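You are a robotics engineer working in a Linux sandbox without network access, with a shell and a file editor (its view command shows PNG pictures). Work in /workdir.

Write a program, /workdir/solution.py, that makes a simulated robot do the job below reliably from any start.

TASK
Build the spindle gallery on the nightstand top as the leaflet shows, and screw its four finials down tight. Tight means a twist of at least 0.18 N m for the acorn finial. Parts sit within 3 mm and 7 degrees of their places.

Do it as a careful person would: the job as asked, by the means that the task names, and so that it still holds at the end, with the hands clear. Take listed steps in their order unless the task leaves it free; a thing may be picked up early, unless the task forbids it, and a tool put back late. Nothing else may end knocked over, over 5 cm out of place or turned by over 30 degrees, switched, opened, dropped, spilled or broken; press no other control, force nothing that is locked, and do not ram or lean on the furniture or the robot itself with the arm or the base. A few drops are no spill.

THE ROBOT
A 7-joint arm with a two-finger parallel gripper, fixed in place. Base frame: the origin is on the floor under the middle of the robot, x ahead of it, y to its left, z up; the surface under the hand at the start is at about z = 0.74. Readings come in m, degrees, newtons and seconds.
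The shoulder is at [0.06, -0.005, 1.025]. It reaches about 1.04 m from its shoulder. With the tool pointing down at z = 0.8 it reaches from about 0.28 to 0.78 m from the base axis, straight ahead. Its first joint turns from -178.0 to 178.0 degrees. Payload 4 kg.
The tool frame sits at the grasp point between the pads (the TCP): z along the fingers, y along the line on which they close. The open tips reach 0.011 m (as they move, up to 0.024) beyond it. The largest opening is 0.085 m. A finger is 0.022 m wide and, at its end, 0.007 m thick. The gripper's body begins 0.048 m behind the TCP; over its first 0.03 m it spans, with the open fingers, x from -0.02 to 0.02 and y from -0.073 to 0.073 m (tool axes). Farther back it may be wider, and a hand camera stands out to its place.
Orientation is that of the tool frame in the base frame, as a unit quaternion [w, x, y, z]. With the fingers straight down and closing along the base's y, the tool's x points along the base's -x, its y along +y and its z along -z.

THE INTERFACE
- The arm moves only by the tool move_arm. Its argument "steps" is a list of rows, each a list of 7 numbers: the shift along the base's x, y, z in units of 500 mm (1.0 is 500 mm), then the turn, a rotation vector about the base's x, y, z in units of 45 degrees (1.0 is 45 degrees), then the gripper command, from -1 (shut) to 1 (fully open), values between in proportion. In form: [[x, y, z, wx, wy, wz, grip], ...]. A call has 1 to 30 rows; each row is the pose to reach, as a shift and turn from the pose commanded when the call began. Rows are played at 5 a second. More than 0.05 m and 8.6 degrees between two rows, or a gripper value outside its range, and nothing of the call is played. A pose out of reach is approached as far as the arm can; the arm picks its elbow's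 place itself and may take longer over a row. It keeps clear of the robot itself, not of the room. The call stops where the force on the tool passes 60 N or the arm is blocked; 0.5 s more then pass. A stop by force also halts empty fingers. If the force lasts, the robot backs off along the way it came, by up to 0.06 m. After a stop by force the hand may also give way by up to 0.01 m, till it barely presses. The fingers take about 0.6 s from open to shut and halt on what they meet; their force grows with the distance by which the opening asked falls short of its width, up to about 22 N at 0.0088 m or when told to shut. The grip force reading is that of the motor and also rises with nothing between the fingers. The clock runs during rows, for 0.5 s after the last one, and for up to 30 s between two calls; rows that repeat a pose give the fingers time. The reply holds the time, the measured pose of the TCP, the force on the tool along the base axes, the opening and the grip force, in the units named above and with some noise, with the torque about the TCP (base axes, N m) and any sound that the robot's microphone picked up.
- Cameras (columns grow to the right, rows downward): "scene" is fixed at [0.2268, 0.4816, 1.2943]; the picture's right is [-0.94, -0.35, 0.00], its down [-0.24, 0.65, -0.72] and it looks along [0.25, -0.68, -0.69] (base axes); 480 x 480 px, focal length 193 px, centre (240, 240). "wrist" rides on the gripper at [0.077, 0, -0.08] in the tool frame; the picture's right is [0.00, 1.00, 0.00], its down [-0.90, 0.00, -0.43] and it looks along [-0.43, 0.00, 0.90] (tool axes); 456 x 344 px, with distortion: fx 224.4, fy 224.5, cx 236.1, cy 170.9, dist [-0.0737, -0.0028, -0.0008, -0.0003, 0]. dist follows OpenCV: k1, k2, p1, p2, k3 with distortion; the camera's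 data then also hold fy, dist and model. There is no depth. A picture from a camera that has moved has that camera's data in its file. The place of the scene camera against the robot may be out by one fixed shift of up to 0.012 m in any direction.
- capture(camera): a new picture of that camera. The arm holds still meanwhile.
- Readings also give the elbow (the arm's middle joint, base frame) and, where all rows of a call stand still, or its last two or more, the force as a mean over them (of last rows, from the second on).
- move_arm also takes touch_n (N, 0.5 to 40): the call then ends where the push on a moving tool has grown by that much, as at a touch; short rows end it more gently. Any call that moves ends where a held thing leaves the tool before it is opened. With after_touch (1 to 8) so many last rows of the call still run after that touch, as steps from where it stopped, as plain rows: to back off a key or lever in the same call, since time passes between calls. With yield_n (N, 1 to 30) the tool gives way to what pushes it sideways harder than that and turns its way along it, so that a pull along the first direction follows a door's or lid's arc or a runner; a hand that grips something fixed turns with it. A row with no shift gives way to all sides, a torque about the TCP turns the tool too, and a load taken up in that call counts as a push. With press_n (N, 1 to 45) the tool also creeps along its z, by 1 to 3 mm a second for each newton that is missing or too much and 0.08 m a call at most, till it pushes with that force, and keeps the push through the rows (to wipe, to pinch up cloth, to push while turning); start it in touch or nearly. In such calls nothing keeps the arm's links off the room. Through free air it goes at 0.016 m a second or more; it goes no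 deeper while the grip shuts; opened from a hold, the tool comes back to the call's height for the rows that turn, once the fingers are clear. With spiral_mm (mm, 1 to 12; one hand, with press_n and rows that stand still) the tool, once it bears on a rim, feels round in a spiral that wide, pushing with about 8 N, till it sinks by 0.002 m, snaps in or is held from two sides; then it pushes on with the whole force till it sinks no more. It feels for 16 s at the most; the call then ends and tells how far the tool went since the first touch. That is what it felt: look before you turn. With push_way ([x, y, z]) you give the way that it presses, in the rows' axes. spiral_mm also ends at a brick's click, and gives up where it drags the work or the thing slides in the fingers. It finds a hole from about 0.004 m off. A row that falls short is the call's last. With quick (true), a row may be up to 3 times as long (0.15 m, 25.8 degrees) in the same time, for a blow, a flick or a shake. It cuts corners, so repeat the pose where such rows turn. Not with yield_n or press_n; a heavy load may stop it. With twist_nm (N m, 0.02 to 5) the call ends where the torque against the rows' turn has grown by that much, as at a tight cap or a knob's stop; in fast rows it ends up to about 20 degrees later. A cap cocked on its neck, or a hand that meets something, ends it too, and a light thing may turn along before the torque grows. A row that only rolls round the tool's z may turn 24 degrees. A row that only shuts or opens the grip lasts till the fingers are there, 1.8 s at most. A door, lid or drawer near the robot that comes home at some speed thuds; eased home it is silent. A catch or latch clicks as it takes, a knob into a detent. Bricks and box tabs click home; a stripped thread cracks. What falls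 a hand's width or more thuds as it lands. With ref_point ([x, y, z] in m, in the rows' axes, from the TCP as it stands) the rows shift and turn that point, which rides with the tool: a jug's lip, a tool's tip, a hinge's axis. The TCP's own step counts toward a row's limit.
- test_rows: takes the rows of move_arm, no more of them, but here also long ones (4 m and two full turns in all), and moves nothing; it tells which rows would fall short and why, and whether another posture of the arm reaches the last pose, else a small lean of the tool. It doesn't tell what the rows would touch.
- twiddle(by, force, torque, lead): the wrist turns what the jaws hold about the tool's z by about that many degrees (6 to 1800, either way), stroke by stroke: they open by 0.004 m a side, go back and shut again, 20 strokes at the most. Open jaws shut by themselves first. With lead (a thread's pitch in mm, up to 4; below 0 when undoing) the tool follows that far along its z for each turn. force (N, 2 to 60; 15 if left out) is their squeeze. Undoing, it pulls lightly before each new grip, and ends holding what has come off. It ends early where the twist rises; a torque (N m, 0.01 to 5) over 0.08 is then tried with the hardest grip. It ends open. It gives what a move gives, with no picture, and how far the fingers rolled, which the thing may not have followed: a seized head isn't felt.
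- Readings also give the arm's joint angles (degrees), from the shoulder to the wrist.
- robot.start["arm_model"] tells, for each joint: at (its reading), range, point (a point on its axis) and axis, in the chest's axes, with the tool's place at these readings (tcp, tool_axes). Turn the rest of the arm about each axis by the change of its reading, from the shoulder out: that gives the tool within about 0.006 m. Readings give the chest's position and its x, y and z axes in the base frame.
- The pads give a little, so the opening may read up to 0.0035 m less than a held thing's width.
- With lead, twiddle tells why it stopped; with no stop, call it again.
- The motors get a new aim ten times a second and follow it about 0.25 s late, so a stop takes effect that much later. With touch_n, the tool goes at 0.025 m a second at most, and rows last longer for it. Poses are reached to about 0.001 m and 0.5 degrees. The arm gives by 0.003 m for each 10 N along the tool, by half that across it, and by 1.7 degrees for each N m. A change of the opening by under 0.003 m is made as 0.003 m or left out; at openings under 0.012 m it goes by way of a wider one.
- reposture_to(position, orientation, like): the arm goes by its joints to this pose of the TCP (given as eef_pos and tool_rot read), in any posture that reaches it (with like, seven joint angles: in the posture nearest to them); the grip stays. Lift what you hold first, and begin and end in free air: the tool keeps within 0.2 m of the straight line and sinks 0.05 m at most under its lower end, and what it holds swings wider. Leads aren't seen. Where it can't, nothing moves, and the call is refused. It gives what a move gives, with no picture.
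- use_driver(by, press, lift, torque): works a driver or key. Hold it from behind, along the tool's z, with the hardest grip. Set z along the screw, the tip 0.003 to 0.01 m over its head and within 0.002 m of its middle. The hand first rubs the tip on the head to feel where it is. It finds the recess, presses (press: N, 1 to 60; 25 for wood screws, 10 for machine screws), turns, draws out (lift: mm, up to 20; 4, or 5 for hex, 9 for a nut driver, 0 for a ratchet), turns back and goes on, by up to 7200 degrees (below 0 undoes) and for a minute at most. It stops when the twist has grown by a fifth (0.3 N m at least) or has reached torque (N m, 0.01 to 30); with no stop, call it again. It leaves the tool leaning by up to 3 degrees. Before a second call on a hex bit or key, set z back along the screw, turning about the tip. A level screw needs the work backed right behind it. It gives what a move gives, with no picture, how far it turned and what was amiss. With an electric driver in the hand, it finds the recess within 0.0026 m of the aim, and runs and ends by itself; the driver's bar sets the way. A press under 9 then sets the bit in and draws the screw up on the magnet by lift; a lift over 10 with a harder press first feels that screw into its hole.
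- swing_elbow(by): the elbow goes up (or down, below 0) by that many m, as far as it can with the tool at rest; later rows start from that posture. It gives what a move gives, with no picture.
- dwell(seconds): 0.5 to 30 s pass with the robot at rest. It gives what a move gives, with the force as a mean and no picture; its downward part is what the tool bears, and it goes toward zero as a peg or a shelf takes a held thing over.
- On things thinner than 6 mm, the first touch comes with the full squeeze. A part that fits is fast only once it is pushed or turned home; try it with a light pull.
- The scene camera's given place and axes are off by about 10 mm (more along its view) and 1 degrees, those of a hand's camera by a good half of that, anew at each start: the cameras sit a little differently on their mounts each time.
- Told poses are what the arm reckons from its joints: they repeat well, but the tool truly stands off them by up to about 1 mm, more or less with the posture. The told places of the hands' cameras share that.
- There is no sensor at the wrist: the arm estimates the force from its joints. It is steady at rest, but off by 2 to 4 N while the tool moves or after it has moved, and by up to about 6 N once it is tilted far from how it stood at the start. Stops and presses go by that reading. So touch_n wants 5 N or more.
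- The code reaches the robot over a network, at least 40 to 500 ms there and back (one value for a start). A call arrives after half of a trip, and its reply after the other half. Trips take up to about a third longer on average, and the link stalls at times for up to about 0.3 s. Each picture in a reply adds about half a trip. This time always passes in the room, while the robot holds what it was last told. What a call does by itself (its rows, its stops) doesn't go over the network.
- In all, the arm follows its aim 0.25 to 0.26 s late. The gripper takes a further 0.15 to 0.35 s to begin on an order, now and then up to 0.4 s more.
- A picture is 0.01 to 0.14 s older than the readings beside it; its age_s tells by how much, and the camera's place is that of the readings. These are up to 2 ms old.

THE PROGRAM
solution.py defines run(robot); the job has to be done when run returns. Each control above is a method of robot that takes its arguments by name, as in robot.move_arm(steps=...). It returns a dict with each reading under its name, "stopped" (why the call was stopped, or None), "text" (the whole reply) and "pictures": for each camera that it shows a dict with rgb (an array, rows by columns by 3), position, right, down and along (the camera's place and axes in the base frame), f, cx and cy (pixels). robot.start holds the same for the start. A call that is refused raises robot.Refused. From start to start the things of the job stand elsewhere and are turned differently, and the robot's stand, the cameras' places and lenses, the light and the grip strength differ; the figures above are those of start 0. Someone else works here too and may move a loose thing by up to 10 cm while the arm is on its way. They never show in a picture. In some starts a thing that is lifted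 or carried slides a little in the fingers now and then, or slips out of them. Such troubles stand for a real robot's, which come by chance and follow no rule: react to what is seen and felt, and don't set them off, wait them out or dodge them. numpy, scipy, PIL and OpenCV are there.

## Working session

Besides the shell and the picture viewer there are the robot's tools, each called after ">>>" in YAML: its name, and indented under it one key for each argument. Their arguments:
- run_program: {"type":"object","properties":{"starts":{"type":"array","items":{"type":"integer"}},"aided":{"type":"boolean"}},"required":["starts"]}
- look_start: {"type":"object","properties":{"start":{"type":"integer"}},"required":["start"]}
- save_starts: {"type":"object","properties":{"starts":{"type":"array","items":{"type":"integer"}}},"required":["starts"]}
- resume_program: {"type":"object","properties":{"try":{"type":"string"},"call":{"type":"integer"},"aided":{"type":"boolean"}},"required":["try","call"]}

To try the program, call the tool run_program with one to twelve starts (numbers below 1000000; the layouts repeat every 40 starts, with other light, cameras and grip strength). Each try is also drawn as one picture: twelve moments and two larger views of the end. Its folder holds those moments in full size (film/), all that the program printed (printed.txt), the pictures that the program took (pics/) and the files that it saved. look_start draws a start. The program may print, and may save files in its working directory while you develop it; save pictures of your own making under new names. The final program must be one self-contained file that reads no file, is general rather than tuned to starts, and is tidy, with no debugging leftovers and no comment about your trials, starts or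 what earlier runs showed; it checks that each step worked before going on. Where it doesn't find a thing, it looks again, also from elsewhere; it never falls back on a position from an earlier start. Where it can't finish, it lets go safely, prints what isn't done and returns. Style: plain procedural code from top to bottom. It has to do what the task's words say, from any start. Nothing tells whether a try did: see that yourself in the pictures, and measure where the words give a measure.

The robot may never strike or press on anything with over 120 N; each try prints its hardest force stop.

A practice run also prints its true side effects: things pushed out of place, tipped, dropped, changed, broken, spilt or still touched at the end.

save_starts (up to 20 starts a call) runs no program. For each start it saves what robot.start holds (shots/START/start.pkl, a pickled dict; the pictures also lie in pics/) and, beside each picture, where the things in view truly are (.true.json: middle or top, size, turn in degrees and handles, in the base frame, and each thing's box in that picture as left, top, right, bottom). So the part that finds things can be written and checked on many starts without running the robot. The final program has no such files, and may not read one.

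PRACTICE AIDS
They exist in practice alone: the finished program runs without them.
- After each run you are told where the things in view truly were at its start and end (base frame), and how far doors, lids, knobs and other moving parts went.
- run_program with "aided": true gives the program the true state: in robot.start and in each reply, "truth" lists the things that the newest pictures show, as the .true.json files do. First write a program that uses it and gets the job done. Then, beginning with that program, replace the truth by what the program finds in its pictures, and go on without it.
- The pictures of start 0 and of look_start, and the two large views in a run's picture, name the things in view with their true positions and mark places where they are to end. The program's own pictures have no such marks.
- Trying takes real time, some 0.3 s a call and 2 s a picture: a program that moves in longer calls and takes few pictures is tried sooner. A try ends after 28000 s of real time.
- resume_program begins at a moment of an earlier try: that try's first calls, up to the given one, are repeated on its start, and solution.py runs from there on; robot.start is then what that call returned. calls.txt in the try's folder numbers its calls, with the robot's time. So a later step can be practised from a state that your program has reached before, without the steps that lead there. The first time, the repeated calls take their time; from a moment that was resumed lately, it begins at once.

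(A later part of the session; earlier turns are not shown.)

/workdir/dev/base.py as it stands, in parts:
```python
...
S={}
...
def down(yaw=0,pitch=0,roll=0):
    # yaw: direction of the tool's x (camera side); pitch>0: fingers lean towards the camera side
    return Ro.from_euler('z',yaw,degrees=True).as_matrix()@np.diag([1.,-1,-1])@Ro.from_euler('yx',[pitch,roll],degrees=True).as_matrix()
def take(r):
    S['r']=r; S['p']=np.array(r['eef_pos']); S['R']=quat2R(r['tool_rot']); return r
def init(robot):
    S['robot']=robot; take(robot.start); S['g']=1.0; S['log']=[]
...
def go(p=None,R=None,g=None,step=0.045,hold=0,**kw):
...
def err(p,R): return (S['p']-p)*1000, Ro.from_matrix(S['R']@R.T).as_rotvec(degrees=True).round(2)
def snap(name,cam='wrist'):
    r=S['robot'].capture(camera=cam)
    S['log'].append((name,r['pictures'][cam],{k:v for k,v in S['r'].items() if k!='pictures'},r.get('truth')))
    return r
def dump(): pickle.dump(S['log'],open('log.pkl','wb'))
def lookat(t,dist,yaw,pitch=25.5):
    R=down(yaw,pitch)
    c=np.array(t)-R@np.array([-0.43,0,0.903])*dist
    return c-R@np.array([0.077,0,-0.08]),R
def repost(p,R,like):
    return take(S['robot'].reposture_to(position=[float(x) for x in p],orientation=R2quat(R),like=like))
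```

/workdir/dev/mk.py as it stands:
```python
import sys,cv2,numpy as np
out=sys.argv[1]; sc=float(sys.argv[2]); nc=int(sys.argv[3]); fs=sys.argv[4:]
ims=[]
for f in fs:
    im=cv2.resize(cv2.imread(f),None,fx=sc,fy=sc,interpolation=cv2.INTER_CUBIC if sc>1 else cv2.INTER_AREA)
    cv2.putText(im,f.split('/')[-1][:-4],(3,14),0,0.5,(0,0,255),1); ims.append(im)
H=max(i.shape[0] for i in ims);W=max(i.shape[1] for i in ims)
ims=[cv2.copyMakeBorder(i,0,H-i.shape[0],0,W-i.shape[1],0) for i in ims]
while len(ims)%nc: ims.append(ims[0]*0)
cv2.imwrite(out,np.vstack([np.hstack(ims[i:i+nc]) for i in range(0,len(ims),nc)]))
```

View /workdir/dev/o.png

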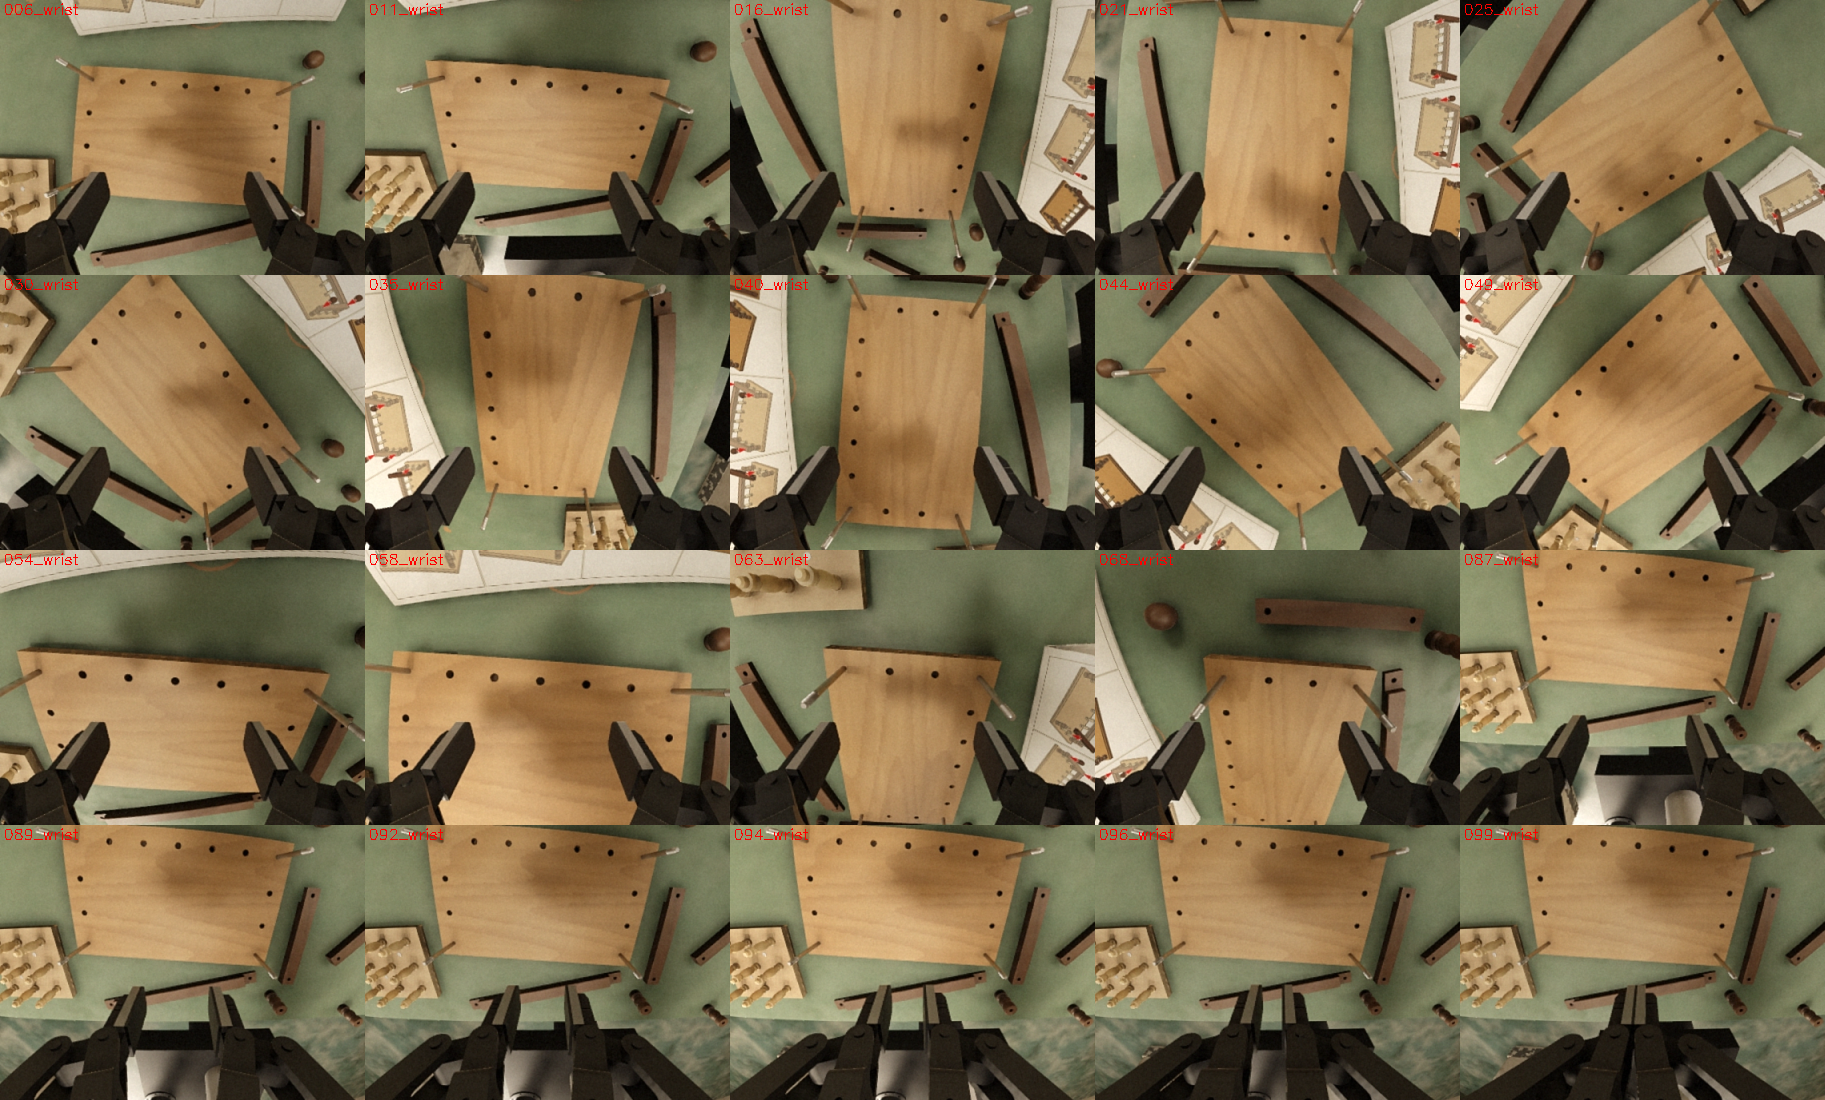

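View /workdir/dev/o2.png

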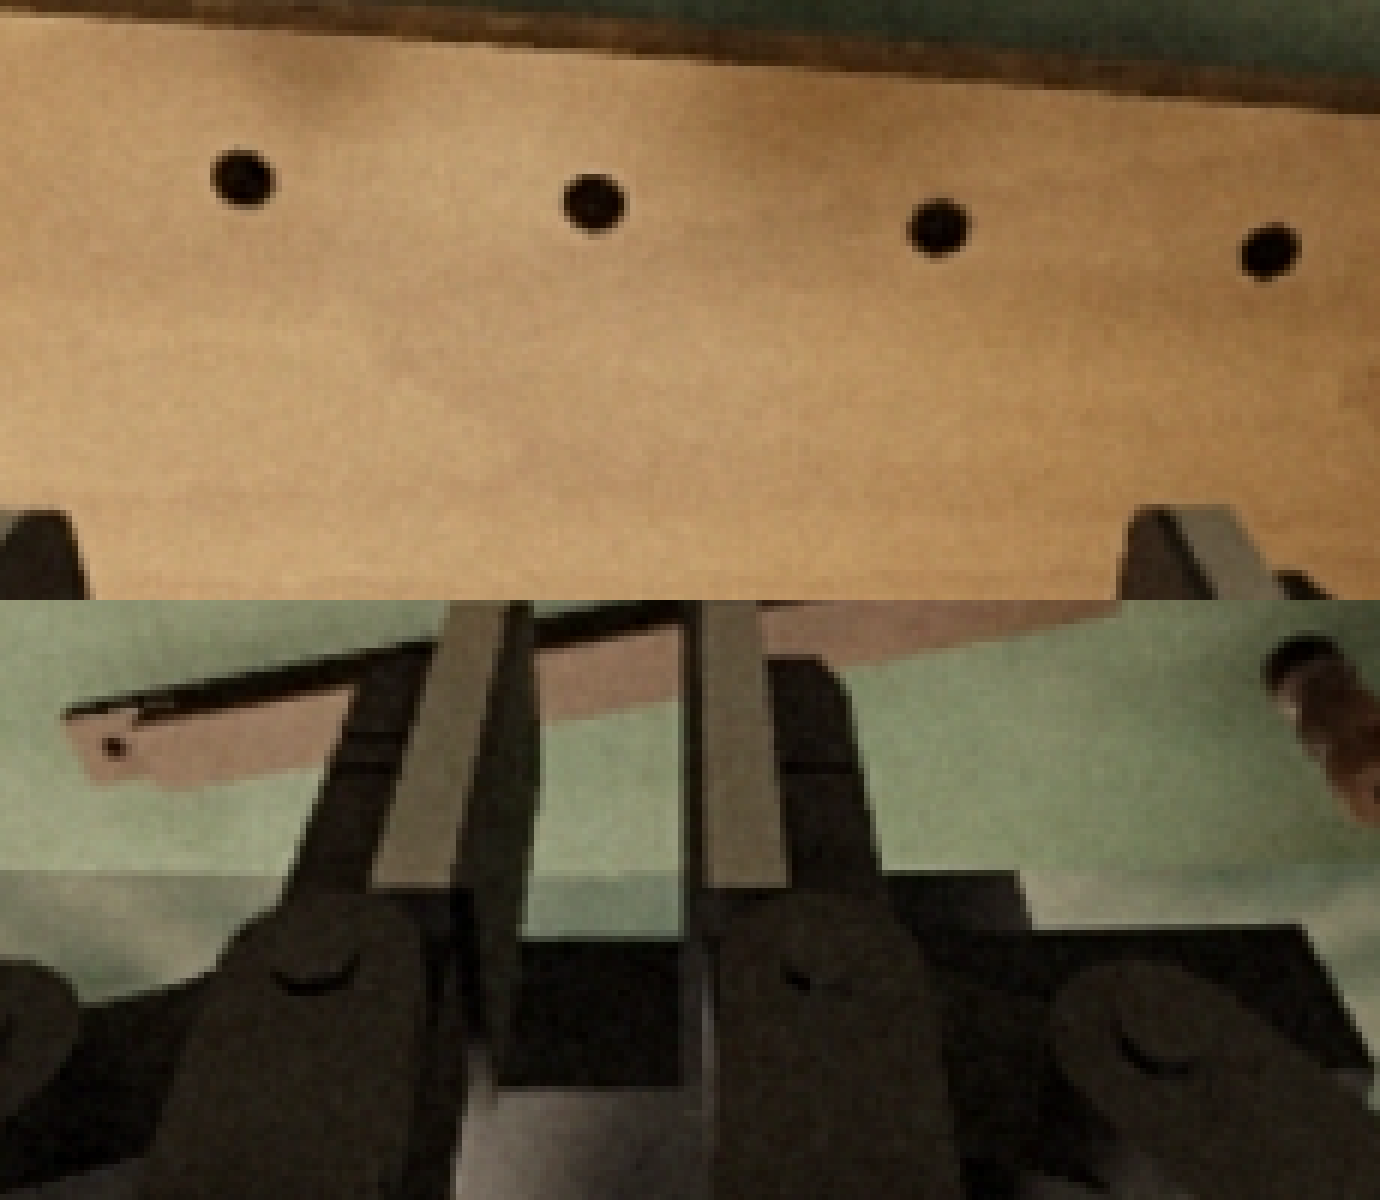

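```bash
cd /workdir; cat > dev/ba.py <<'E'
import pickle,numpy as np,cv2,sys
from scipy.spatial.transform import Rotation as Ro
from scipy.optimize import least_squares
np.set_printoptions(precision=3,suppress=True,linewidth=200)
L=[l for l in pickle.load(open(sys.argv[1],'rb')) if l[0]=='cal']
top=[t for t in L[0][3] if t['name']=='nightstand top'][0]
H=np.array([[x,0.072,0] for x in (-.09,-.045,0,.045,.09)]+[[x,y,0] for x in (-.135,.135) for y in(-.024,.024)])
def proj(c,C,R,P,k=np.zeros(4)):
    d=(P-C)@R; x=d[:,0]/d[:,2];y=d[:,1]/d[:,2]
    k1,k2,p1,p2,k3=c['dist'];k1=k1+k[3];r=x*x+y*y;s=1+k1*r+k2*r*r
    x,y=x*s+2*p1*x*y+p2*(r+2*x*x),y*s+p1*(r+2*y*y)+2*p2*x*y
    return np.c_[c['cx']+k[1]+(c['f']+k[0])*x,c['cy']+k[2]+(c['fy']+k[0])*y]
def orth(M):
    u,s,v=np.linalg.svd(M);return u@v
def cam(c): return np.array(c['position']),orth(np.c_[c['right'],c['down'],c['along']])
a=np.arcsin(0.4305);M=np.array([[0,1,0],[-np.cos(a),0,-np.sin(a)],[-np.sin(a),0,np.cos(a)]]).T
def cam2(r):
    q=r['tool_rot'];R=Ro.from_quat([q[1],q[2],q[3],q[0]]).as_matrix()
    return np.array(r['eef_pos'])+R@[0.077,0,-0.0804],R@M
def world(b,Hh=H): return Hh@Ro.from_euler('z',b[3]).as_matrix().T+b[:3]
b0=np.array([*top['centre'][:2],0.757,np.radians(top['yaw'])])
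obs=[]
for n,c,r,t in L:
    g=c['rgb'][:,:,0].astype('f4'); bg=cv2.medianBlur(c['rgb'][:,:,0].copy(),31).astype('f4')
    m=(g<0.62*bg).astype('u1'); nn,lab,st,ce=cv2.connectedComponentsWithStats(m)
    uv=proj(c,*cam(c),world(b0)); o=[]
    for i,p in enumerate(uv):
        d=np.linalg.norm(ce-p,axis=1); d[(st[:,4]>200)|(st[:,4]<8)]=99; j=d.argmin()
        if d[j]<14:
            mk=cv2.dilate((lab==j).astype('u1'),np.ones((3,3)))>0; ring=(cv2.dilate(mk.astype('u1'),np.ones((3,3)))>0)&~mk
            if g[ring].min()<0.7*np.median(g[ring]): continue
            w=np.clip((0.85-g/np.median(g[ring]))/0.35,0,1)*mk
            yy,xx=np.nonzero(mk); w=w[mk]; o.append((i,(xx*w).sum()/w.sum(),(yy*w).sum()/w.sum()))
    obs.append(np.array(o))
for mode in ('cam','eef','mix'):
  for free in (0,1):
    def res(x,det=False):
        out=[]
        Hh=H.copy(); 
        if free: Hh[:,:2]+=x[14:32].reshape(9,2)
        for (n,c,r,t),o in zip(L,obs):
            C,R=cam(c) if mode=='cam' else cam2(r) if mode=='eef' else (cam2(r)[0],cam(c)[1])
            C=C+R@x[4:7];R=R@Ro.from_rotvec(x[7:10]).as_matrix()
            out.append((proj(c,C,R,world(x[:4],Hh)[o[:,0].astype(int)],x[10:14]*free)-o[:,1:]))
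        if det: return out
        return np.r_[np.concatenate(out).ravel(),x[14:]*100]
    s=least_squares(res,np.r_[b0,np.zeros(28)],x_scale='jac',loss='soft_l1',f_scale=0.5)
    x=s.x;print(mode,free,'rms',np.sqrt(np.mean(np.concatenate(res(x,1))**2)).round(3),'board',x[:3]*1000,np.degrees(x[3]),'dC',x[4:7]*1000,'dR',np.degrees(x[7:10]),x[10:14])
    if free: print((x[14:].reshape(9,2)*1000).T)
    print('  per-view mean',np.array([o.mean(0) for o in res(x,1)]).T.round(2),'sd',np.mean([o.std(0) for o in res(x,1)]))
E
python3 dev/ba.py runs/005_start0/log.pkl
```

```text
cam 0 rms 0.21 board [492.215 110.415 758.057] -94.32385386939865 dC [6.776 2.572 5.452] dR [ 0.477  0.743 -0.016] [-13.595 -25.925  51.771   3.487]
  per-view mean [[ 0.23 -0.17  0.02 -0.2   0.02  0.11  0.08 -0.08 -0.    0.07 -0.08  0.13  0.21 -0.09]
 [ 0.35 -0.03  0.14 -0.15 -0.03 -0.02 -0.15  0.08  0.02 -0.06  0.29 -0.37 -0.09  0.04]] sd 0.12984417037817342
cam 1 rms 0.197 board [492.19  110.423 757.916] -94.30789253954488 dC [6.365 2.267 4.863] dR [ 0.488  0.613 -0.017] [ 0.894 -0.919 -0.338 -0.001]
[[ 0.001 -0.005  0.041 -0.046 -0.02   0.107  0.061 -0.135 -0.003]
 [-0.034 -0.017 -0.04   0.03  -0.033  0.062 -0.006  0.     0.038]]
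  per-view mean [[ 0.2  -0.16  0.   -0.22  0.01  0.12  0.07 -0.11  0.01  0.07  0.02  0.18  0.18 -0.14]
 [ 0.31 -0.09  0.12 -0.18 -0.08 -0.01 -0.13  0.09  0.04 -0.09  0.33 -0.26 -0.05  0.06]] sd 0.11926802839501156
eef 0 rms 0.279 board [492.701 109.767 757.343] -94.24059617676986 dC [6.751 2.331 6.183] dR [ 0.513  0.721 -0.094] [-167.64   -91.295  -20.863    2.82 ]
  per-view mean [[-0.04  0.    0.03  0.13 -0.51  0.07 -0.28  0.14 -0.08  0.77 -0.48  0.06  0.25 -0.  ]
 [ 0.02 -0.15  0.01 -0.17 -0.06  0.28 -0.04 -0.02  0.12  0.08 -0.13 -0.03 -0.12  0.22]] sd 0.14576883891776068
eef 1 rms 0.269 board [492.686 109.784 757.427] -94.21529393044416 dC [6.378 2.393 6.894] dR [ 0.582  0.608 -0.112] [-0.562 -0.835 -0.231 -0.002]
[[-0.062 -0.083  0.083 -0.017 -0.006  0.027  0.011 -0.03   0.078]
 [-0.032  0.002 -0.074  0.012 -0.018  0.102 -0.027 -0.016  0.049]]
  per-view mean [[-0.06  0.    0.01  0.11 -0.51  0.07 -0.28  0.12 -0.05  0.77 -0.32  0.23  0.19 -0.06]
 [ 0.02 -0.13 -0.01 -0.19 -0.09  0.29 -0.02  0.01  0.16  0.08 -0.11 -0.03 -0.14  0.18]] sd 0.13922337386356237
mix 0 rms 0.227 board [492.68  109.836 757.44 ] -94.41227779854138 dC [6.766 2.226 6.086] dR [0.445 0.771 0.072] [-110.638  -31.684    7.614   70.593]
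  per-view mean [[ 0.07  0.34  0.12 -0.18 -0.06  0.01 -0.11 -0.03 -0.21  0.19 -0.47  0.07 -0.04  0.22]
 [ 0.13 -0.08  0.08 -0.23  0.12  0.06 -0.12  0.13  0.    0.07 -0.26 -0.26 -0.11  0.27]] sd 0.13289525522862705
mix 1 rms 0.214 board [492.704 109.85  757.479] -94.3821679619678 dC [6.291 1.75  6.28 ] dR [0.58  0.603 0.059] [-0.343 -1.155 -1.012  0.001]
[[-0.143 -0.109  0.093  0.048  0.099 -0.04  -0.107  0.028  0.13 ]
 [ 0.005  0.045 -0.022  0.048 -0.012  0.007 -0.044 -0.053  0.027]]
  per-view mean [[ 0.04  0.35  0.11 -0.21 -0.06  0.   -0.12 -0.06 -0.19  0.18 -0.25  0.32 -0.07  0.11]
 [ 0.08 -0.1   0.05 -0.24  0.06  0.08 -0.09  0.17  0.03  0.07 -0.19 -0.15 -0.12  0.23]] sd 0.12375152425604892
```

```bash
cd /workdir; python3 - <<'E'
import pickle,numpy as np,cv2
from scipy.spatial.transform import Rotation as Ro
np.set_printoptions(precision=2,suppress=True,linewidth=200)
a=np.arcsin(0.4305);M=np.array([[0,1,0],[-np.cos(a),0,-np.sin(a)],[-np.sin(a),0,np.cos(a)]]).T
def orth(M):
    u,s,v=np.linalg.svd(M);return u@v
L=pickle.load(open('runs/005_start0/log.pkl','rb'))
def show(c,r):
    q=r['tool_rot'];R=Ro.from_quat([q[1],q[2],q[3],q[0]]).as_matrix()
    Rc=orth(np.c_[c['right'],c['down'],c['along']])@M.T
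    print((c['position']-Rc@[0.077,0,-0.08]-r['eef_pos'])*1000, Ro.from_matrix(Rc@R.T).as_rotvec(degrees=True), r['joint angles'])
for n,c,r,t in L[:16]: show(c,r)
print()
for s in range(12):
    d=pickle.load(open(f'shots/{s}/start.pkl','rb')); show(d['pictures']['wrist'],d)
E
```

```text
[-0.14  0.69  0.74] [ 0.08 -0.06  0.11] [36.6, 12.4, 17.1, 128.7, 17.9, 16.7, -36.7]
[-0.41  0.17  0.4 ] [ 0.13 -0.04 -0.1 ] [15.8, 30.5, 4.1, 91.3, -2.1, 58.4, -11.1]
[-0.4   0.64  0.25] [ 0.06  0.07 -0.04] [4.2, 30.3, -19.6, 98.1, 12.5, 53.6, 61.3]
[-0.32  0.76  0.58] [ 0.04 -0.02  0.02] [-31.1, 34.6, -35.1, 103.4, -8.0, 47.8, 96.8]
[-0.6   0.36  0.25] [-0.04  0.16 -0.09] [-15.0, 37.6, -38.3, 92.5, 15.1, 62.6, 114.4]
[-0.65  0.58  0.24] [ 0.03  0.04 -0.07] [0.7, 24.3, -12.8, 107.8, -0.6, 40.2, 33.3]
[-0.2   0.74  0.16] [-0.   -0.09 -0.01] [29.3, 28.7, 26.6, 101.5, -15.1, 53.5, -86.3]
[-0.66  0.47  0.22] [-0.07 -0.01  0.08] [53.3, 40.9, 35.4, 89.2, 0.6, 66.1, -113.5]
[-0.4   0.5   0.49] [ 0.01 -0.01 -0.05] [42.1, 37.1, 40.9, 92.1, -18.8, 67.5, -132.1]
[-0.77  0.49  0.23] [-0.06  0.05 -0.06] [33.7, 25.7, 19.4, 105.6, 0.3, 44.8, -62.0]
[0.01 1.03 0.5 ] [0.05 0.04 0.02] [11.5, 39.3, 0.6, 90.1, -0.4, 50.5, -10.7]
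[-0.46  0.78  0.55] [ 0.02  0.01 -0.08] [26.8, 29.3, 13.6, 124.1, 5.8, 3.0, -21.9]
[-0.65  0.68  0.43] [ 0.04 -0.03  0.08] [10.8, 40.5, -28.8, 90.3, 22.4, 54.9, 43.1]
[-0.68  0.95  0.36] [-0.02  0.07 -0.1 ] [10.1, 31.3, 20.2, 104.0, -13.9, 47.2, -73.0]
[-0.47  0.49  0.58] [-0.01  0.02 -0.04] [12.5, 18.7, -2.4, 102.7, 1.1, 58.5, -15.3]
[-0.47  0.48  0.57] [-0.01  0.02 -0.04] [12.5, 18.7, -2.4, 102.7, 1.1, 58.5, -15.3]

[-0.55  0.57  0.45] [ 0.    0.08 -0.03] [-0.4, 12.0, 17.4, 83.1, -3.6, 85.3, -162.3]
[0.8  0.15 0.5 ] [ 0.05  0.15 -0.09] [60.3, 16.4, -2.8, 82.4, 0.8, 81.3, 116.9]
[0.87 0.03 0.38] [-0.01  0.09 -0.04] [55.2, 17.4, -2.2, 90.4, 0.7, 72.2, 122.4]
[-0.19  0.59  0.31] [-0.01  0.11 -0.07] [4.8, 14.9, -29.8, 80.9, 7.4, 86.0, 145.7]
[-0.68  0.47  0.82] [-0.04 -0.01  0.02] [66.2, 17.2, -0.2, 84.2, 0.0, 78.6, 113.6]
[ 1.07  0.49 -0.23] [ 0.09  0.06 -0.02] [-18.7, 20.6, -52.9, 95.8, 17.2, 72.1, 142.2]
[ 0.89 -1.13  0.88] [ 0.06 -0.02 -0.01] [-0.4, 15.3, -34.9, 78.1, 8.7, 89.2, 146.4]
[0.68 0.29 0.49] [ 0.01 -0.    0.01] [0.3, 16.7, -34.4, 87.5, 9.3, 78.8, 144.4]
[ 1.04 -0.4   0.54] [ 0.09 -0.1  -0.05] [-6.7, 27.9, 37.0, 74.5, -16.5, 82.8, -137.6]
[-0.49 -0.63  0.62] [-0.01  0.02  0.07] [7.2, 11.0, 33.7, 84.8, -6.0, 86.1, -153.5]
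[0.33 0.36 0.43] [-0.   -0.02  0.05] [16.4, 11.9, 37.9, 87.0, -7.3, 83.5, -158.2]
[ 0.77 -0.28  0.38] [ 0.06  0.02 -0.05] [6.3, 15.9, -33.3, 82.9, 8.7, 83.8, 140.5]
```

```bash
cd /workdir; python3 - <<'E'
import pickle,numpy as np
d=pickle.load(open('shots/0/start.pkl','rb'))['pictures']['wrist']
import cv2
K=np.array([[d['f'],0,d['cx']],[0,d['fy'],d['cy']],[0,0,1]])
from scipy.spatial.transform import Rotation as Ro
R=np.c_[d['right'],d['down'],d['along']];C=d['position']+R@np.array([6.6,2.4,5.2])/1000;R=R@Ro.from_rotvec([.48,.7,0],degrees=True).as_matrix()
for n,u,z in [('f',(84,84),.757),('f',(181,177),.757),('f',(231,185),.757),('f',(170,218),.757),('r',(184,80),.756),('r',(139,140),.756),('r',(231,57),.756),('r',(230,140),.756)]:
    x=cv2.undistortPoints(np.array([[u]],float),K,d['dist'])[0,0];v=R@[*x,1];print(n,(C+v*(z-C[2])/v[2]).round(4))
E
cat dev/base.py > solution.py; cat >> solution.py <<'E'
def run(robot):
    init(robot); t0=time.time()
    r=repost([0.45,-0.2,1.0],down(-90),[-12,20,0,90,0,70,-90])
    def view(n,t,d,yaw,pi):
        p,R=lookat(t,d,yaw,pi)
        go([*S['p'][:2],0.95]); go([*p[:2],0.95],R); r=go(p,R); print(n,p,err(p,R),r['stopped']); snap(n)
    view('post',[0.529,-0.34,0.79],0.14,-90,-30)
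    view('post',[0.529,-0.34,0.765],0.17,-90,-35)
    view('post',[0.529,-0.34,0.765],0.13,-90,0)
    view('post',[0.529,-0.34,0.765],0.14,-90,25)
    view('rail',[0.50,-0.094,0.75],0.16,-90,-25)
    view('rail',[0.433,-0.094,0.75],0.17,-90,-25)
    view('fin',[0.61,-0.2,0.755],0.15,-90,-30)
    view('fin',[0.61,-0.2,0.755],0.14,-60,0)
    view('rod',[0.555,-0.03,0.83],0.13,-90,-35)
    view('rod',[0.555,-0.03,0.82],0.12,-90,0)
    view('spin',[0.39,0.42,0.80],0.15,90,-35)
    view('spin',[0.39,0.42,0.80],0.13,90,-10)
    view('spin',[0.39,0.375,0.80],0.13,90,25)
    view('lrail',[0.30,0.24,0.75],0.16,140,-15)
    view('leaf',[0.75,0.1,0.8],0.35,-90,-25)
    view('leaf',[0.7,0.1,0.8],0.35,90,-25)
    dump()
E
```

```text
f [ 0.3997 -0.3596  0.757 ]
f [ 0.5879 -0.1981  0.757 ]
f [ 0.607  -0.0932  0.757 ]
f [ 0.6939 -0.2347  0.757 ]
r [ 0.3974 -0.1752  0.756 ]
r [ 0.5072 -0.2739  0.756 ]
r [ 0.3603 -0.0922  0.756 ]
r [ 0.5078 -0.0947  0.756 ]
```

>>> run_program:
  starts: [0]
  aided: true

```text
start 0: the program ran to its end; ended at 100 s after 65 calls; force stops 0; side effects: none; picture: runs/007_start0/film.png
truly, at the start (base frame, m): nightstand top middle [0.492, 0.109, 0.787], turned -94.0 degrees; corner post middle [0.529, -0.34, 0.765], turned 30.0 degrees; corner post middle [0.313, -0.436, 0.765], turned -121.0 degrees; corner post middle [0.277, -0.248, 0.765], turned 37.0 degrees; corner post middle [0.319, -0.071, 0.765], turned 179.0 degrees; turned spindle middle [0.345, 0.42, 0.783], turned -90.0 degrees; turned spindle middle [0.345, 0.375, 0.783], turned -90.0 degrees; turned spindle middle [0.345, 0.33, 0.783], turned -90.0 degrees; turned spindle middle [0.39, 0.42, 0.783], turned -90.0 degrees; turned spindle middle [0.39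, 0.375, 0.783], turned -90.0 degrees; turned spindle middle [0.39, 0.33, 0.783], turned -90.0 degrees; turned spindle middle [0.435, 0.42, 0.783], turned -90.0 degrees; turned spindle middle [0.435, 0.375, 0.783], turned -90.0 degrees; turned spindle middle [0.435, 0.33, 0.783], turned -90.0 degrees; long rail middle [0.33, 0.109, 0.748], turned -77.0 degrees; short rail middle [0.433, -0.094, 0.748], turned -2.0 degrees
truly, at the end (base frame, m): nightstand top middle [0.492, 0.109, 0.787], turned -94.0 degrees; corner post middle [0.313, -0.436, 0.765], turned -121.0 degrees; corner post middle [0.277, -0.248, 0.765], turned 37.0 degrees; corner post middle [0.319, -0.071, 0.765], turned 179.0 degrees; turned spindle middle [0.345, 0.42, 0.783], turned -90.0 degrees; turned spindle middle [0.345, 0.375, 0.783], turned -90.0 degrees; turned spindle middle [0.345, 0.33, 0.783], turned -90.0 degrees; turned spindle middle [0.39, 0.42, 0.783], turned -90.0 degrees; turned spindle middle [0.39, 0.375, 0.783], turned -90.0 degrees; turned spindle middle [0.39, 0.33, 0.783], turned -90.0 degrees; turned spindle middle [0.435, 0.42, 0.783], turned -90.0 degrees; turned spindle middle [0.435, 0.375, 0.783], turned -90.0 degrees; turned spindle middle [0.435, 0.33, 0.783], turned -90.0 degrees; long rail middle [0.33, 0.109, 0.748], turned -77.0 degrees; short rail middle [0.433, -0.094, 0.748], turned -2.0 degrees; short rail middle [0.455, -0.226, 0.748], turned -43.0 degrees
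post [ 0.529  -0.3487  0.8386] (array([ 0.    ,  0.1608, -0.1009]), array([ 0.1 ,  0.1 , -0.06])) None
post [ 0.529  -0.379   0.8275] (array([-1.3   ,  0.1689,  0.1472]), array([-0.1 ,  0.07, -0.23])) None
post [ 0.529  -0.3189  0.8024] (array([ 0.8 , -0.6 , -0.19]), array([-0.16, -0.  ,  0.16])) None
post [ 0.529  -0.3052  0.8   ] (array([ 0.6   , -0.0439,  0.9292]), array([-0.32, -0.28,  0.23])) None
rail [ 0.5    -0.1138  0.8119] (array([-1.    , -0.3813,  0.2958]), array([ 0.15, -0.02,  0.08])) None
rail [ 0.433  -0.1215  0.8183] (array([0.6   , 0.3321, 0.1291]), array([-0.09,  0.22,  0.13])) None
fin [ 0.61   -0.2169  0.8093] (array([-0.2   , -0.7003,  0.3289]), array([0.33, 0.14, 0.12])) None
fin [ 0.6016 -0.1855  0.8014] (array([ 0.6   , -0.0492,  0.18  ]), array([-0.14,  0.21,  0.25])) None
rod [ 0.555  -0.0342  0.8727] (array([0.5   , 0.2619, 0.5694]), array([ 0.05, -0.18,  0.03])) None
rod [ 0.555  -0.0046  0.8484] (array([-0.3 , -0.8 , -0.66]), array([-0.16,  0.32,  0.32])) None
spin [0.39   0.4416 0.8526] (array([-0.    , -0.4654,  0.5083]), array([ 0.03,  0.  , -0.26])) None
spin [0.39   0.4057 0.8405] (array([ 0.3   ,  0.1867, -0.2859]), array([0.1 , 0.17, 0.07])) None
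spin [0.39   0.3401 0.825 ] (array([ 0.7   , -0.6752,  0.2304]), array([-0.27,  0.11, -0.14])) None
lrail [0.2933 0.2456 0.8144] (array([-0.2833,  0.464 , -0.4052]), array([-0.58,  0.16, -0.2 ])) None
leaf [ 0.75   -0.0664  0.9829] (array([-144.2   ,   98.8727,  -32.2715]), array([ -1.86,   3.31, -40.56])) None
leaf [0.7    0.2664 0.9829] (array([ -9.7   , -22.2727, -32.5715]), array([ 0.52, -0.18, 12.68])) None
```

```bash
cd /workdir; python3 dev/mk.py dev/o.png 1 4 $(ls runs/007_start0/pics/*wrist.png | tail -n +2)
```

```text
(no output)
```

View /workdir/dev/o.png

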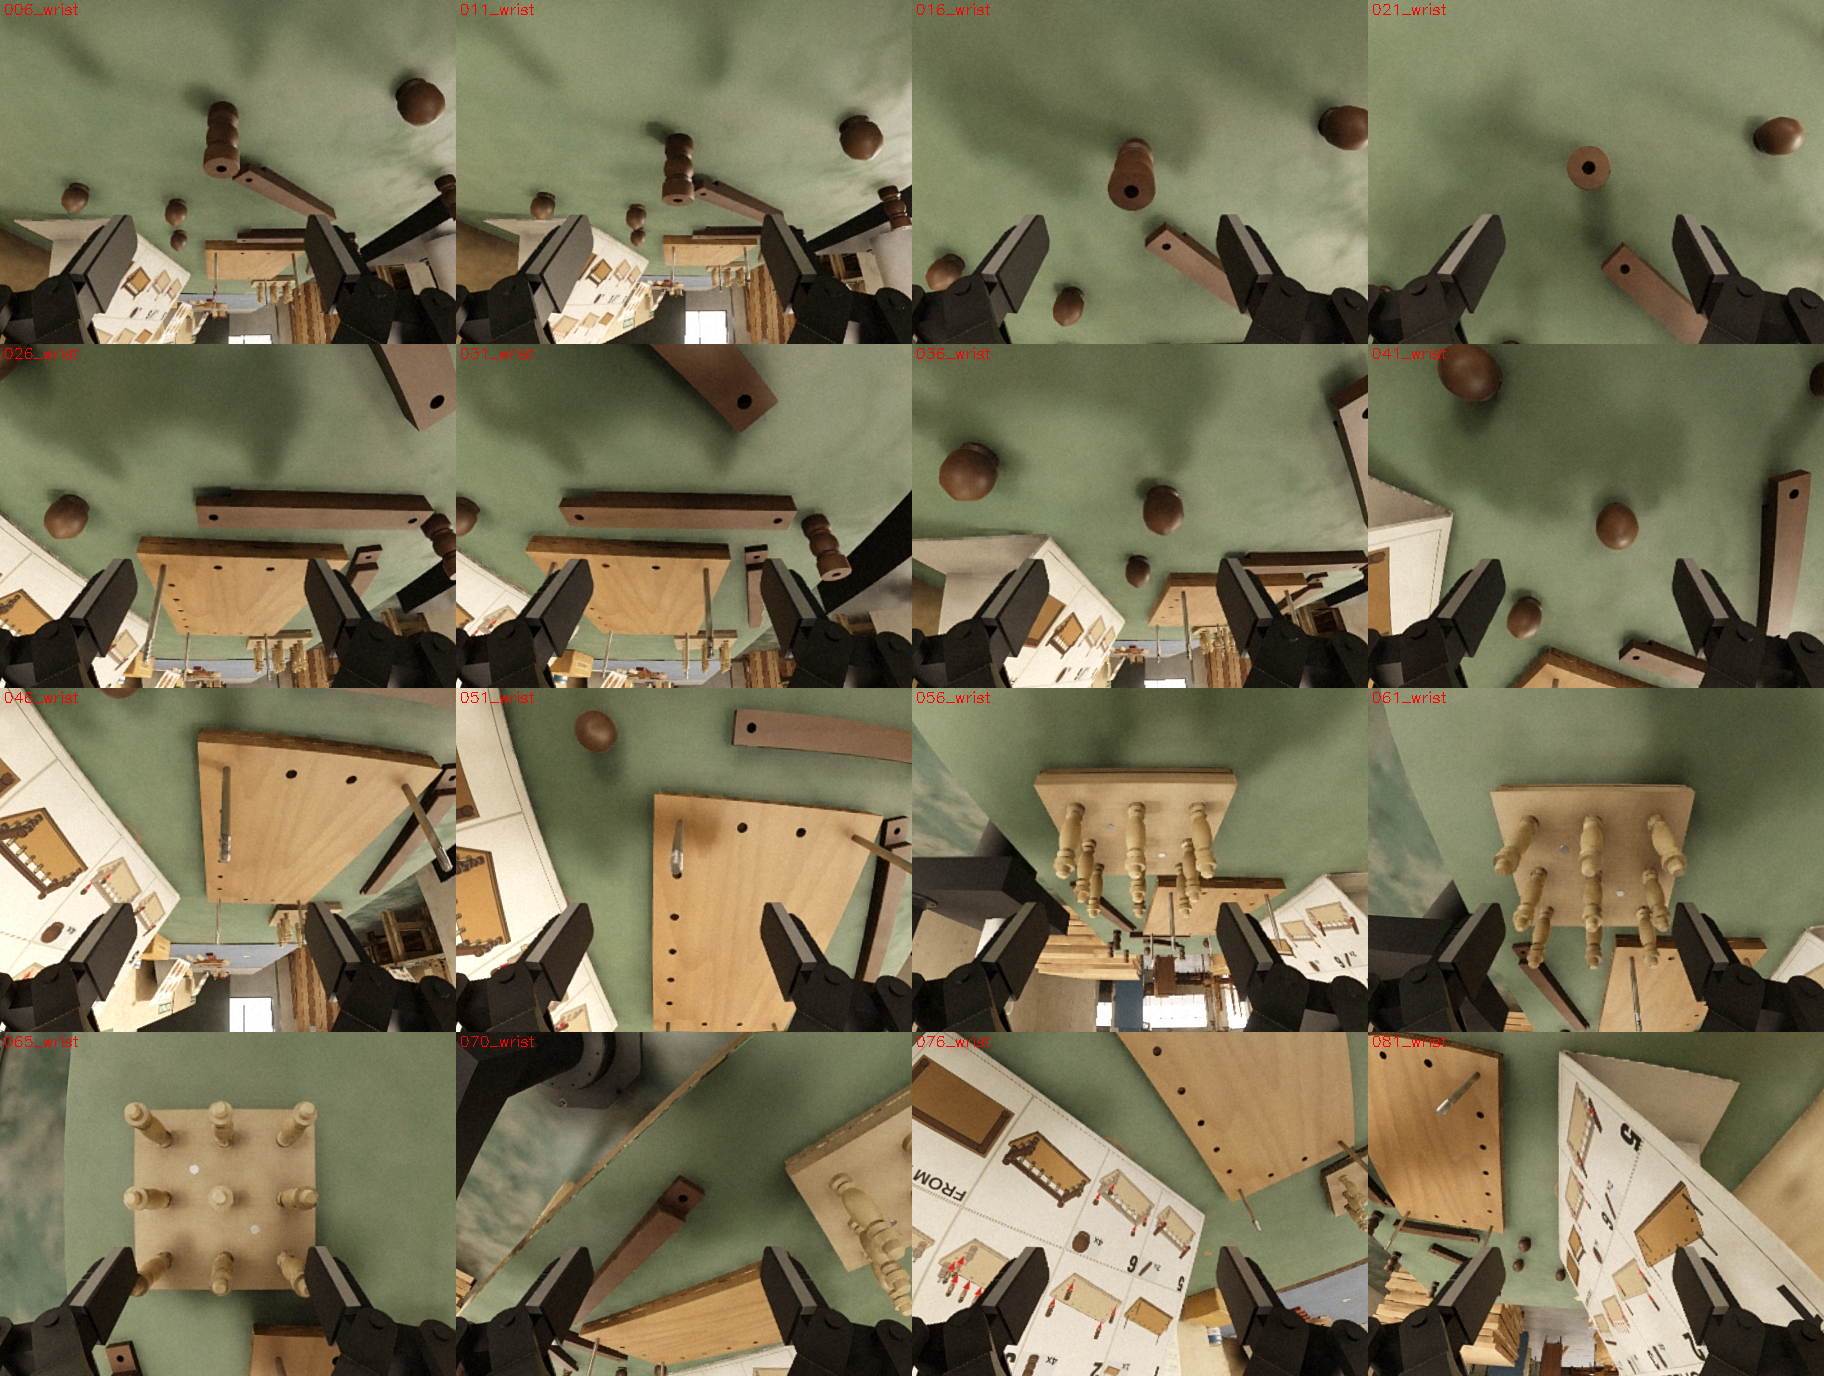

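```bash
cd /workdir; cat > dev/geo.py <<'E'
import pickle,numpy as np,cv2
from scipy.spatial.transform import Rotation as Ro
np.set_printoptions(precision=4,suppress=True,linewidth=200)
def orth(M):
    u,s,v=np.linalg.svd(M);return u@v
def cam(c,dC=(6.776,2.572,5.452),dR=(.477,.743,-.016)):
    R=orth(np.c_[c['right'],c['down'],c['along']]);C=c['position']+R@np.array(dC)/1000
    return C,R@Ro.from_rotvec(dR,degrees=True).as_matrix()
def proj(c,P,**k):
    C,R=cam(c,**k)
    d=(np.asarray(P)-C)@R; x=d[...,0]/d[...,2];y=d[...,1]/d[...,2]
    k1,k2,p1,p2,k3=c['dist'];r=x*x+y*y;s=1+k1*r+k2*r*r
    x,y=x*s+2*p1*x*y+p2*(r+2*x*x),y*s+p1*(r+2*y*y)+2*p2*x*y
    return np.stack([c['cx']+c['f']*x,c['cy']+c['fy']*y],-1)
def ray(c,u,**k):
    C,R=cam(c,**k);K=np.array([[c['f'],0,c['cx']],[0,c['fy'],c['cy']],[0,0,1]])
    x=cv2.undistortPoints(np.array([[u]],float),K,c['dist'])[0,0];return C,R@[*x,1]
def rect(c,o,ex,ey,xr,yr,s=8,gam=0.7,grid=10,**k):
    X,Y=np.meshgrid(np.arange(xr[0],xr[1],1/s),np.arange(yr[1],yr[0],-1/s))
    uv=proj(c,np.array(o)+(X[...,None]*np.array(ex)+Y[...,None]*np.array(ey))/1000,**k).astype('f4')
    im=cv2.remap(c['rgb'][:,:,::-1].copy(),uv[...,0],uv[...,1],cv2.INTER_CUBIC)
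    im=((im/255.)**gam*255).astype('u1')
    for x in range(xr[0],xr[1]):
        for y in range(yr[0]+1,yr[1]+1):
            if x%5==0 and y%5==0: cv2.circle(im,((x-xr[0])*s,(yr[1]-y)*s),2 if x%10==0 and y%10==0 else 1,(255,0,0) if x else (0,0,255),-1)
    for y in range(yr[0]+1,yr[1]+1):
        if y%10==0: cv2.putText(im,str(y),(0,(yr[1]-y)*s+4),0,.45,(255,255,255),1)
    return im
def side(c,o,xr,yr,**k):
    C,R=cam(c);d=np.array(o)-C;e=np.array([d[1],-d[0],0]);e/=np.linalg.norm(e)
    return rect(c,o,e,[0,0,1],xr,yr,**k)
E
python3 - <<'E'
import sys; sys.path.insert(0,'dev')
from geo import *
L=[l[1] for l in pickle.load(open('runs/007_start0/log.pkl','rb'))]
def onz(c,u,z):
    C,v=ray(c,u);return C+v*(z-C[2])/v[2]
post=onz(L[3],(221,168),.79);print(post); post[2]=.74
fin=onz(L[7],(249,182),.757);print(fin);fin[2]=.74
b=Ro.from_euler('z',-94.32,degrees=True).apply([.135,.072,0])+[.4922,.1104,.74];print(b)
a=[side(L[1],post,(-20,20),(-10,100),s=8),side(L[6],fin,(-20,20),(-10,100),s=8),side(L[8],b,(-15,15),(-10,100),s=8),side(L[10],[.39,.421,.74],(-15,15),(-10,100),s=8),rect(L[4],[.505,-.1065,.74],[1,0,0],[0,0,1],(-40,20),(-10,100))]
top=np.hstack(a)
a=[rect(L[3],[*post[:2],.79],[1,0,0],[0,1,0],(-20,20),(-20,20)),rect(L[12],[.39,.376,.814],[1,0,0],[0,1,0],(-20,20),(-20,20)),rect(L[9],[.505,-.095,.756],[1,0,0],[0,1,0],(-20,20),(-20,20)),rect(L[9],Ro.from_euler('z',-94.32,degrees=True).apply([.135,.024,0])+[.4922,.1104,.758],[1,0,0],[0,1,0],(-20,20),(-20,20)),rect(L[7],[*fin[:2],.757],[1,0,0],[0,1,0],(-20,20),(-20,20))]
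cv2.imwrite('dev/o.png',np.vstack([top,np.hstack(a)]))
E
```

```text
[ 0.5287 -0.3393  0.79  ]
[ 0.591  -0.2006  0.757 ]
[ 0.5538 -0.0296  0.74  ]
```

View /workdir/dev/o.png

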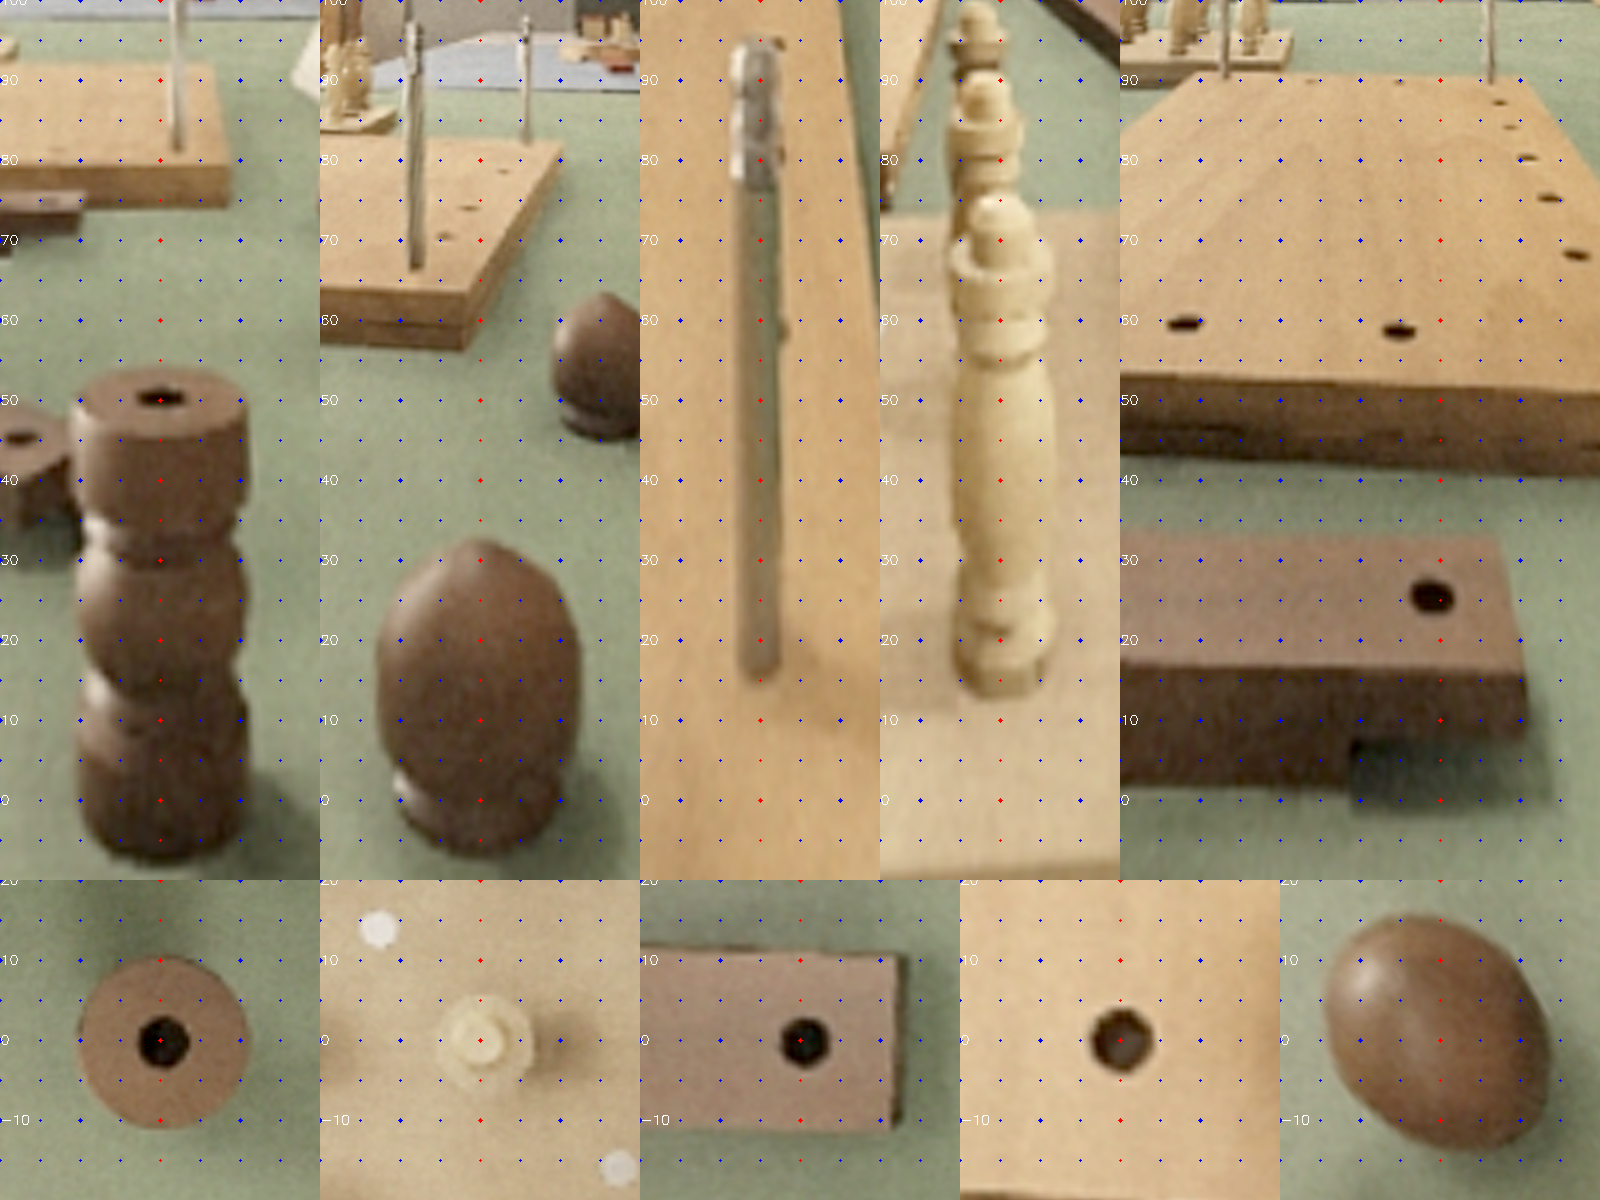

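```bash
cd /workdir; cat >> dev/base.py <<'E'
OFF=np.array([-0.00045,0.0006,0.00045])
def G(w): return float(np.clip(w/0.0852*2-1,-1,1))
def rel(d,n=1,g=None,hold=0,w=(0,0,0),**kw):
    g=S['g'] if g is None else g; S['g']=g
    d=np.array(d,float);w=np.array(w,float)
    rows=[[*map(float,d*(i+1)/n/0.5),*map(float,w*(i+1)/n/45),g] for i in range(n)]; rows+=[rows[-1]]*hold
    return take(S['robot'].move_arm(steps=rows,**kw))
def fine(p,R,tol=0.00025):
    p=np.array(p)-OFF
    go(p,R)
    for i in range(8):
        e=p-S['p']
        if np.linalg.norm(e[:2])<tol: break
        rel([e[0]*0.6,e[1]*0.6,e[2]+(0.0007 if i%2 else -0.0007)])
    return i,((S['p']-p)*1000).round(1)
def bpt(x,y,z): return Ro.from_euler('z',-94.32,degrees=True).apply([x,y,0])+[.4922,.1104,z]
def sh(r): return f"z={r['eef_pos'][2]+OFF[2]:.4f} xy={r['eef_pos'][:2]} F={r['wrist_force']} M={r['moment']} o={r['opening']} g={r['grip_force']} st={r['stopped']} {r.get('sound','')}"
def truth(r,name): return [(t['centre'],t['tilt'],t['yaw']) for t in r['truth'] if t['name']==name]
E
cat dev/base.py > solution.py; cat >> solution.py <<'E'
def run(robot):
    init(robot); t0=time.time()
    R=down(-4.3)
    r=repost([0.45,-0.2,1.0],R,[-12,20,0,90,0,70,0])
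    P=np.array([0.5291,-0.3396,0.785])
    go(P+[0,0,0.06],R,G(0.045)); print(fine(P+[0,0,0.04],R)); snap('pre'); print(fine(P,R)); snap('at')
    r=go(g=-1,hold=2); print(r['text']); snap('held')
    rel([0,0,0.1],4); snap('held')
    T=bpt(.135,.072,0.834+0.045)
    go(T+[0,0,0.02],R)
    for dx,dy in [(0,0),(.5,0),(1,0),(-1,0),(0,1),(0,-1),(1.5,0),(-1.5,0),(2,0),(0,2),(3,0)]:
        print('OFF',dx,dy,fine(T+[dx/1000,dy/1000,0.003],R))
        if dx==dy==0: snap('over')
        r=rel([0,0,-0.015],15,touch_n=6); print(sh(r), (S['p']+OFF-T)*1000)
        r=rel([0,0,T[2]+0.006-S['p'][2]],4)
        snap('after')
    print(fine(T+[0,0,0.003],R))
    r=rel([0,0,-0.015],15,touch_n=6); print(sh(r))
    r=rel([0,0,-0.060],15,touch_n=8); print(sh(r))
    r=rel([0,0,-0.010],10,touch_n=6); print(r['text'])
    r=go(g=G(0.04),hold=2); rel([0,0,0.08],4); r=snap('done'); print(truth(r,'corner post'),truth(r,'nightstand top'))
    dump()
E
```

```text
(no output)
```

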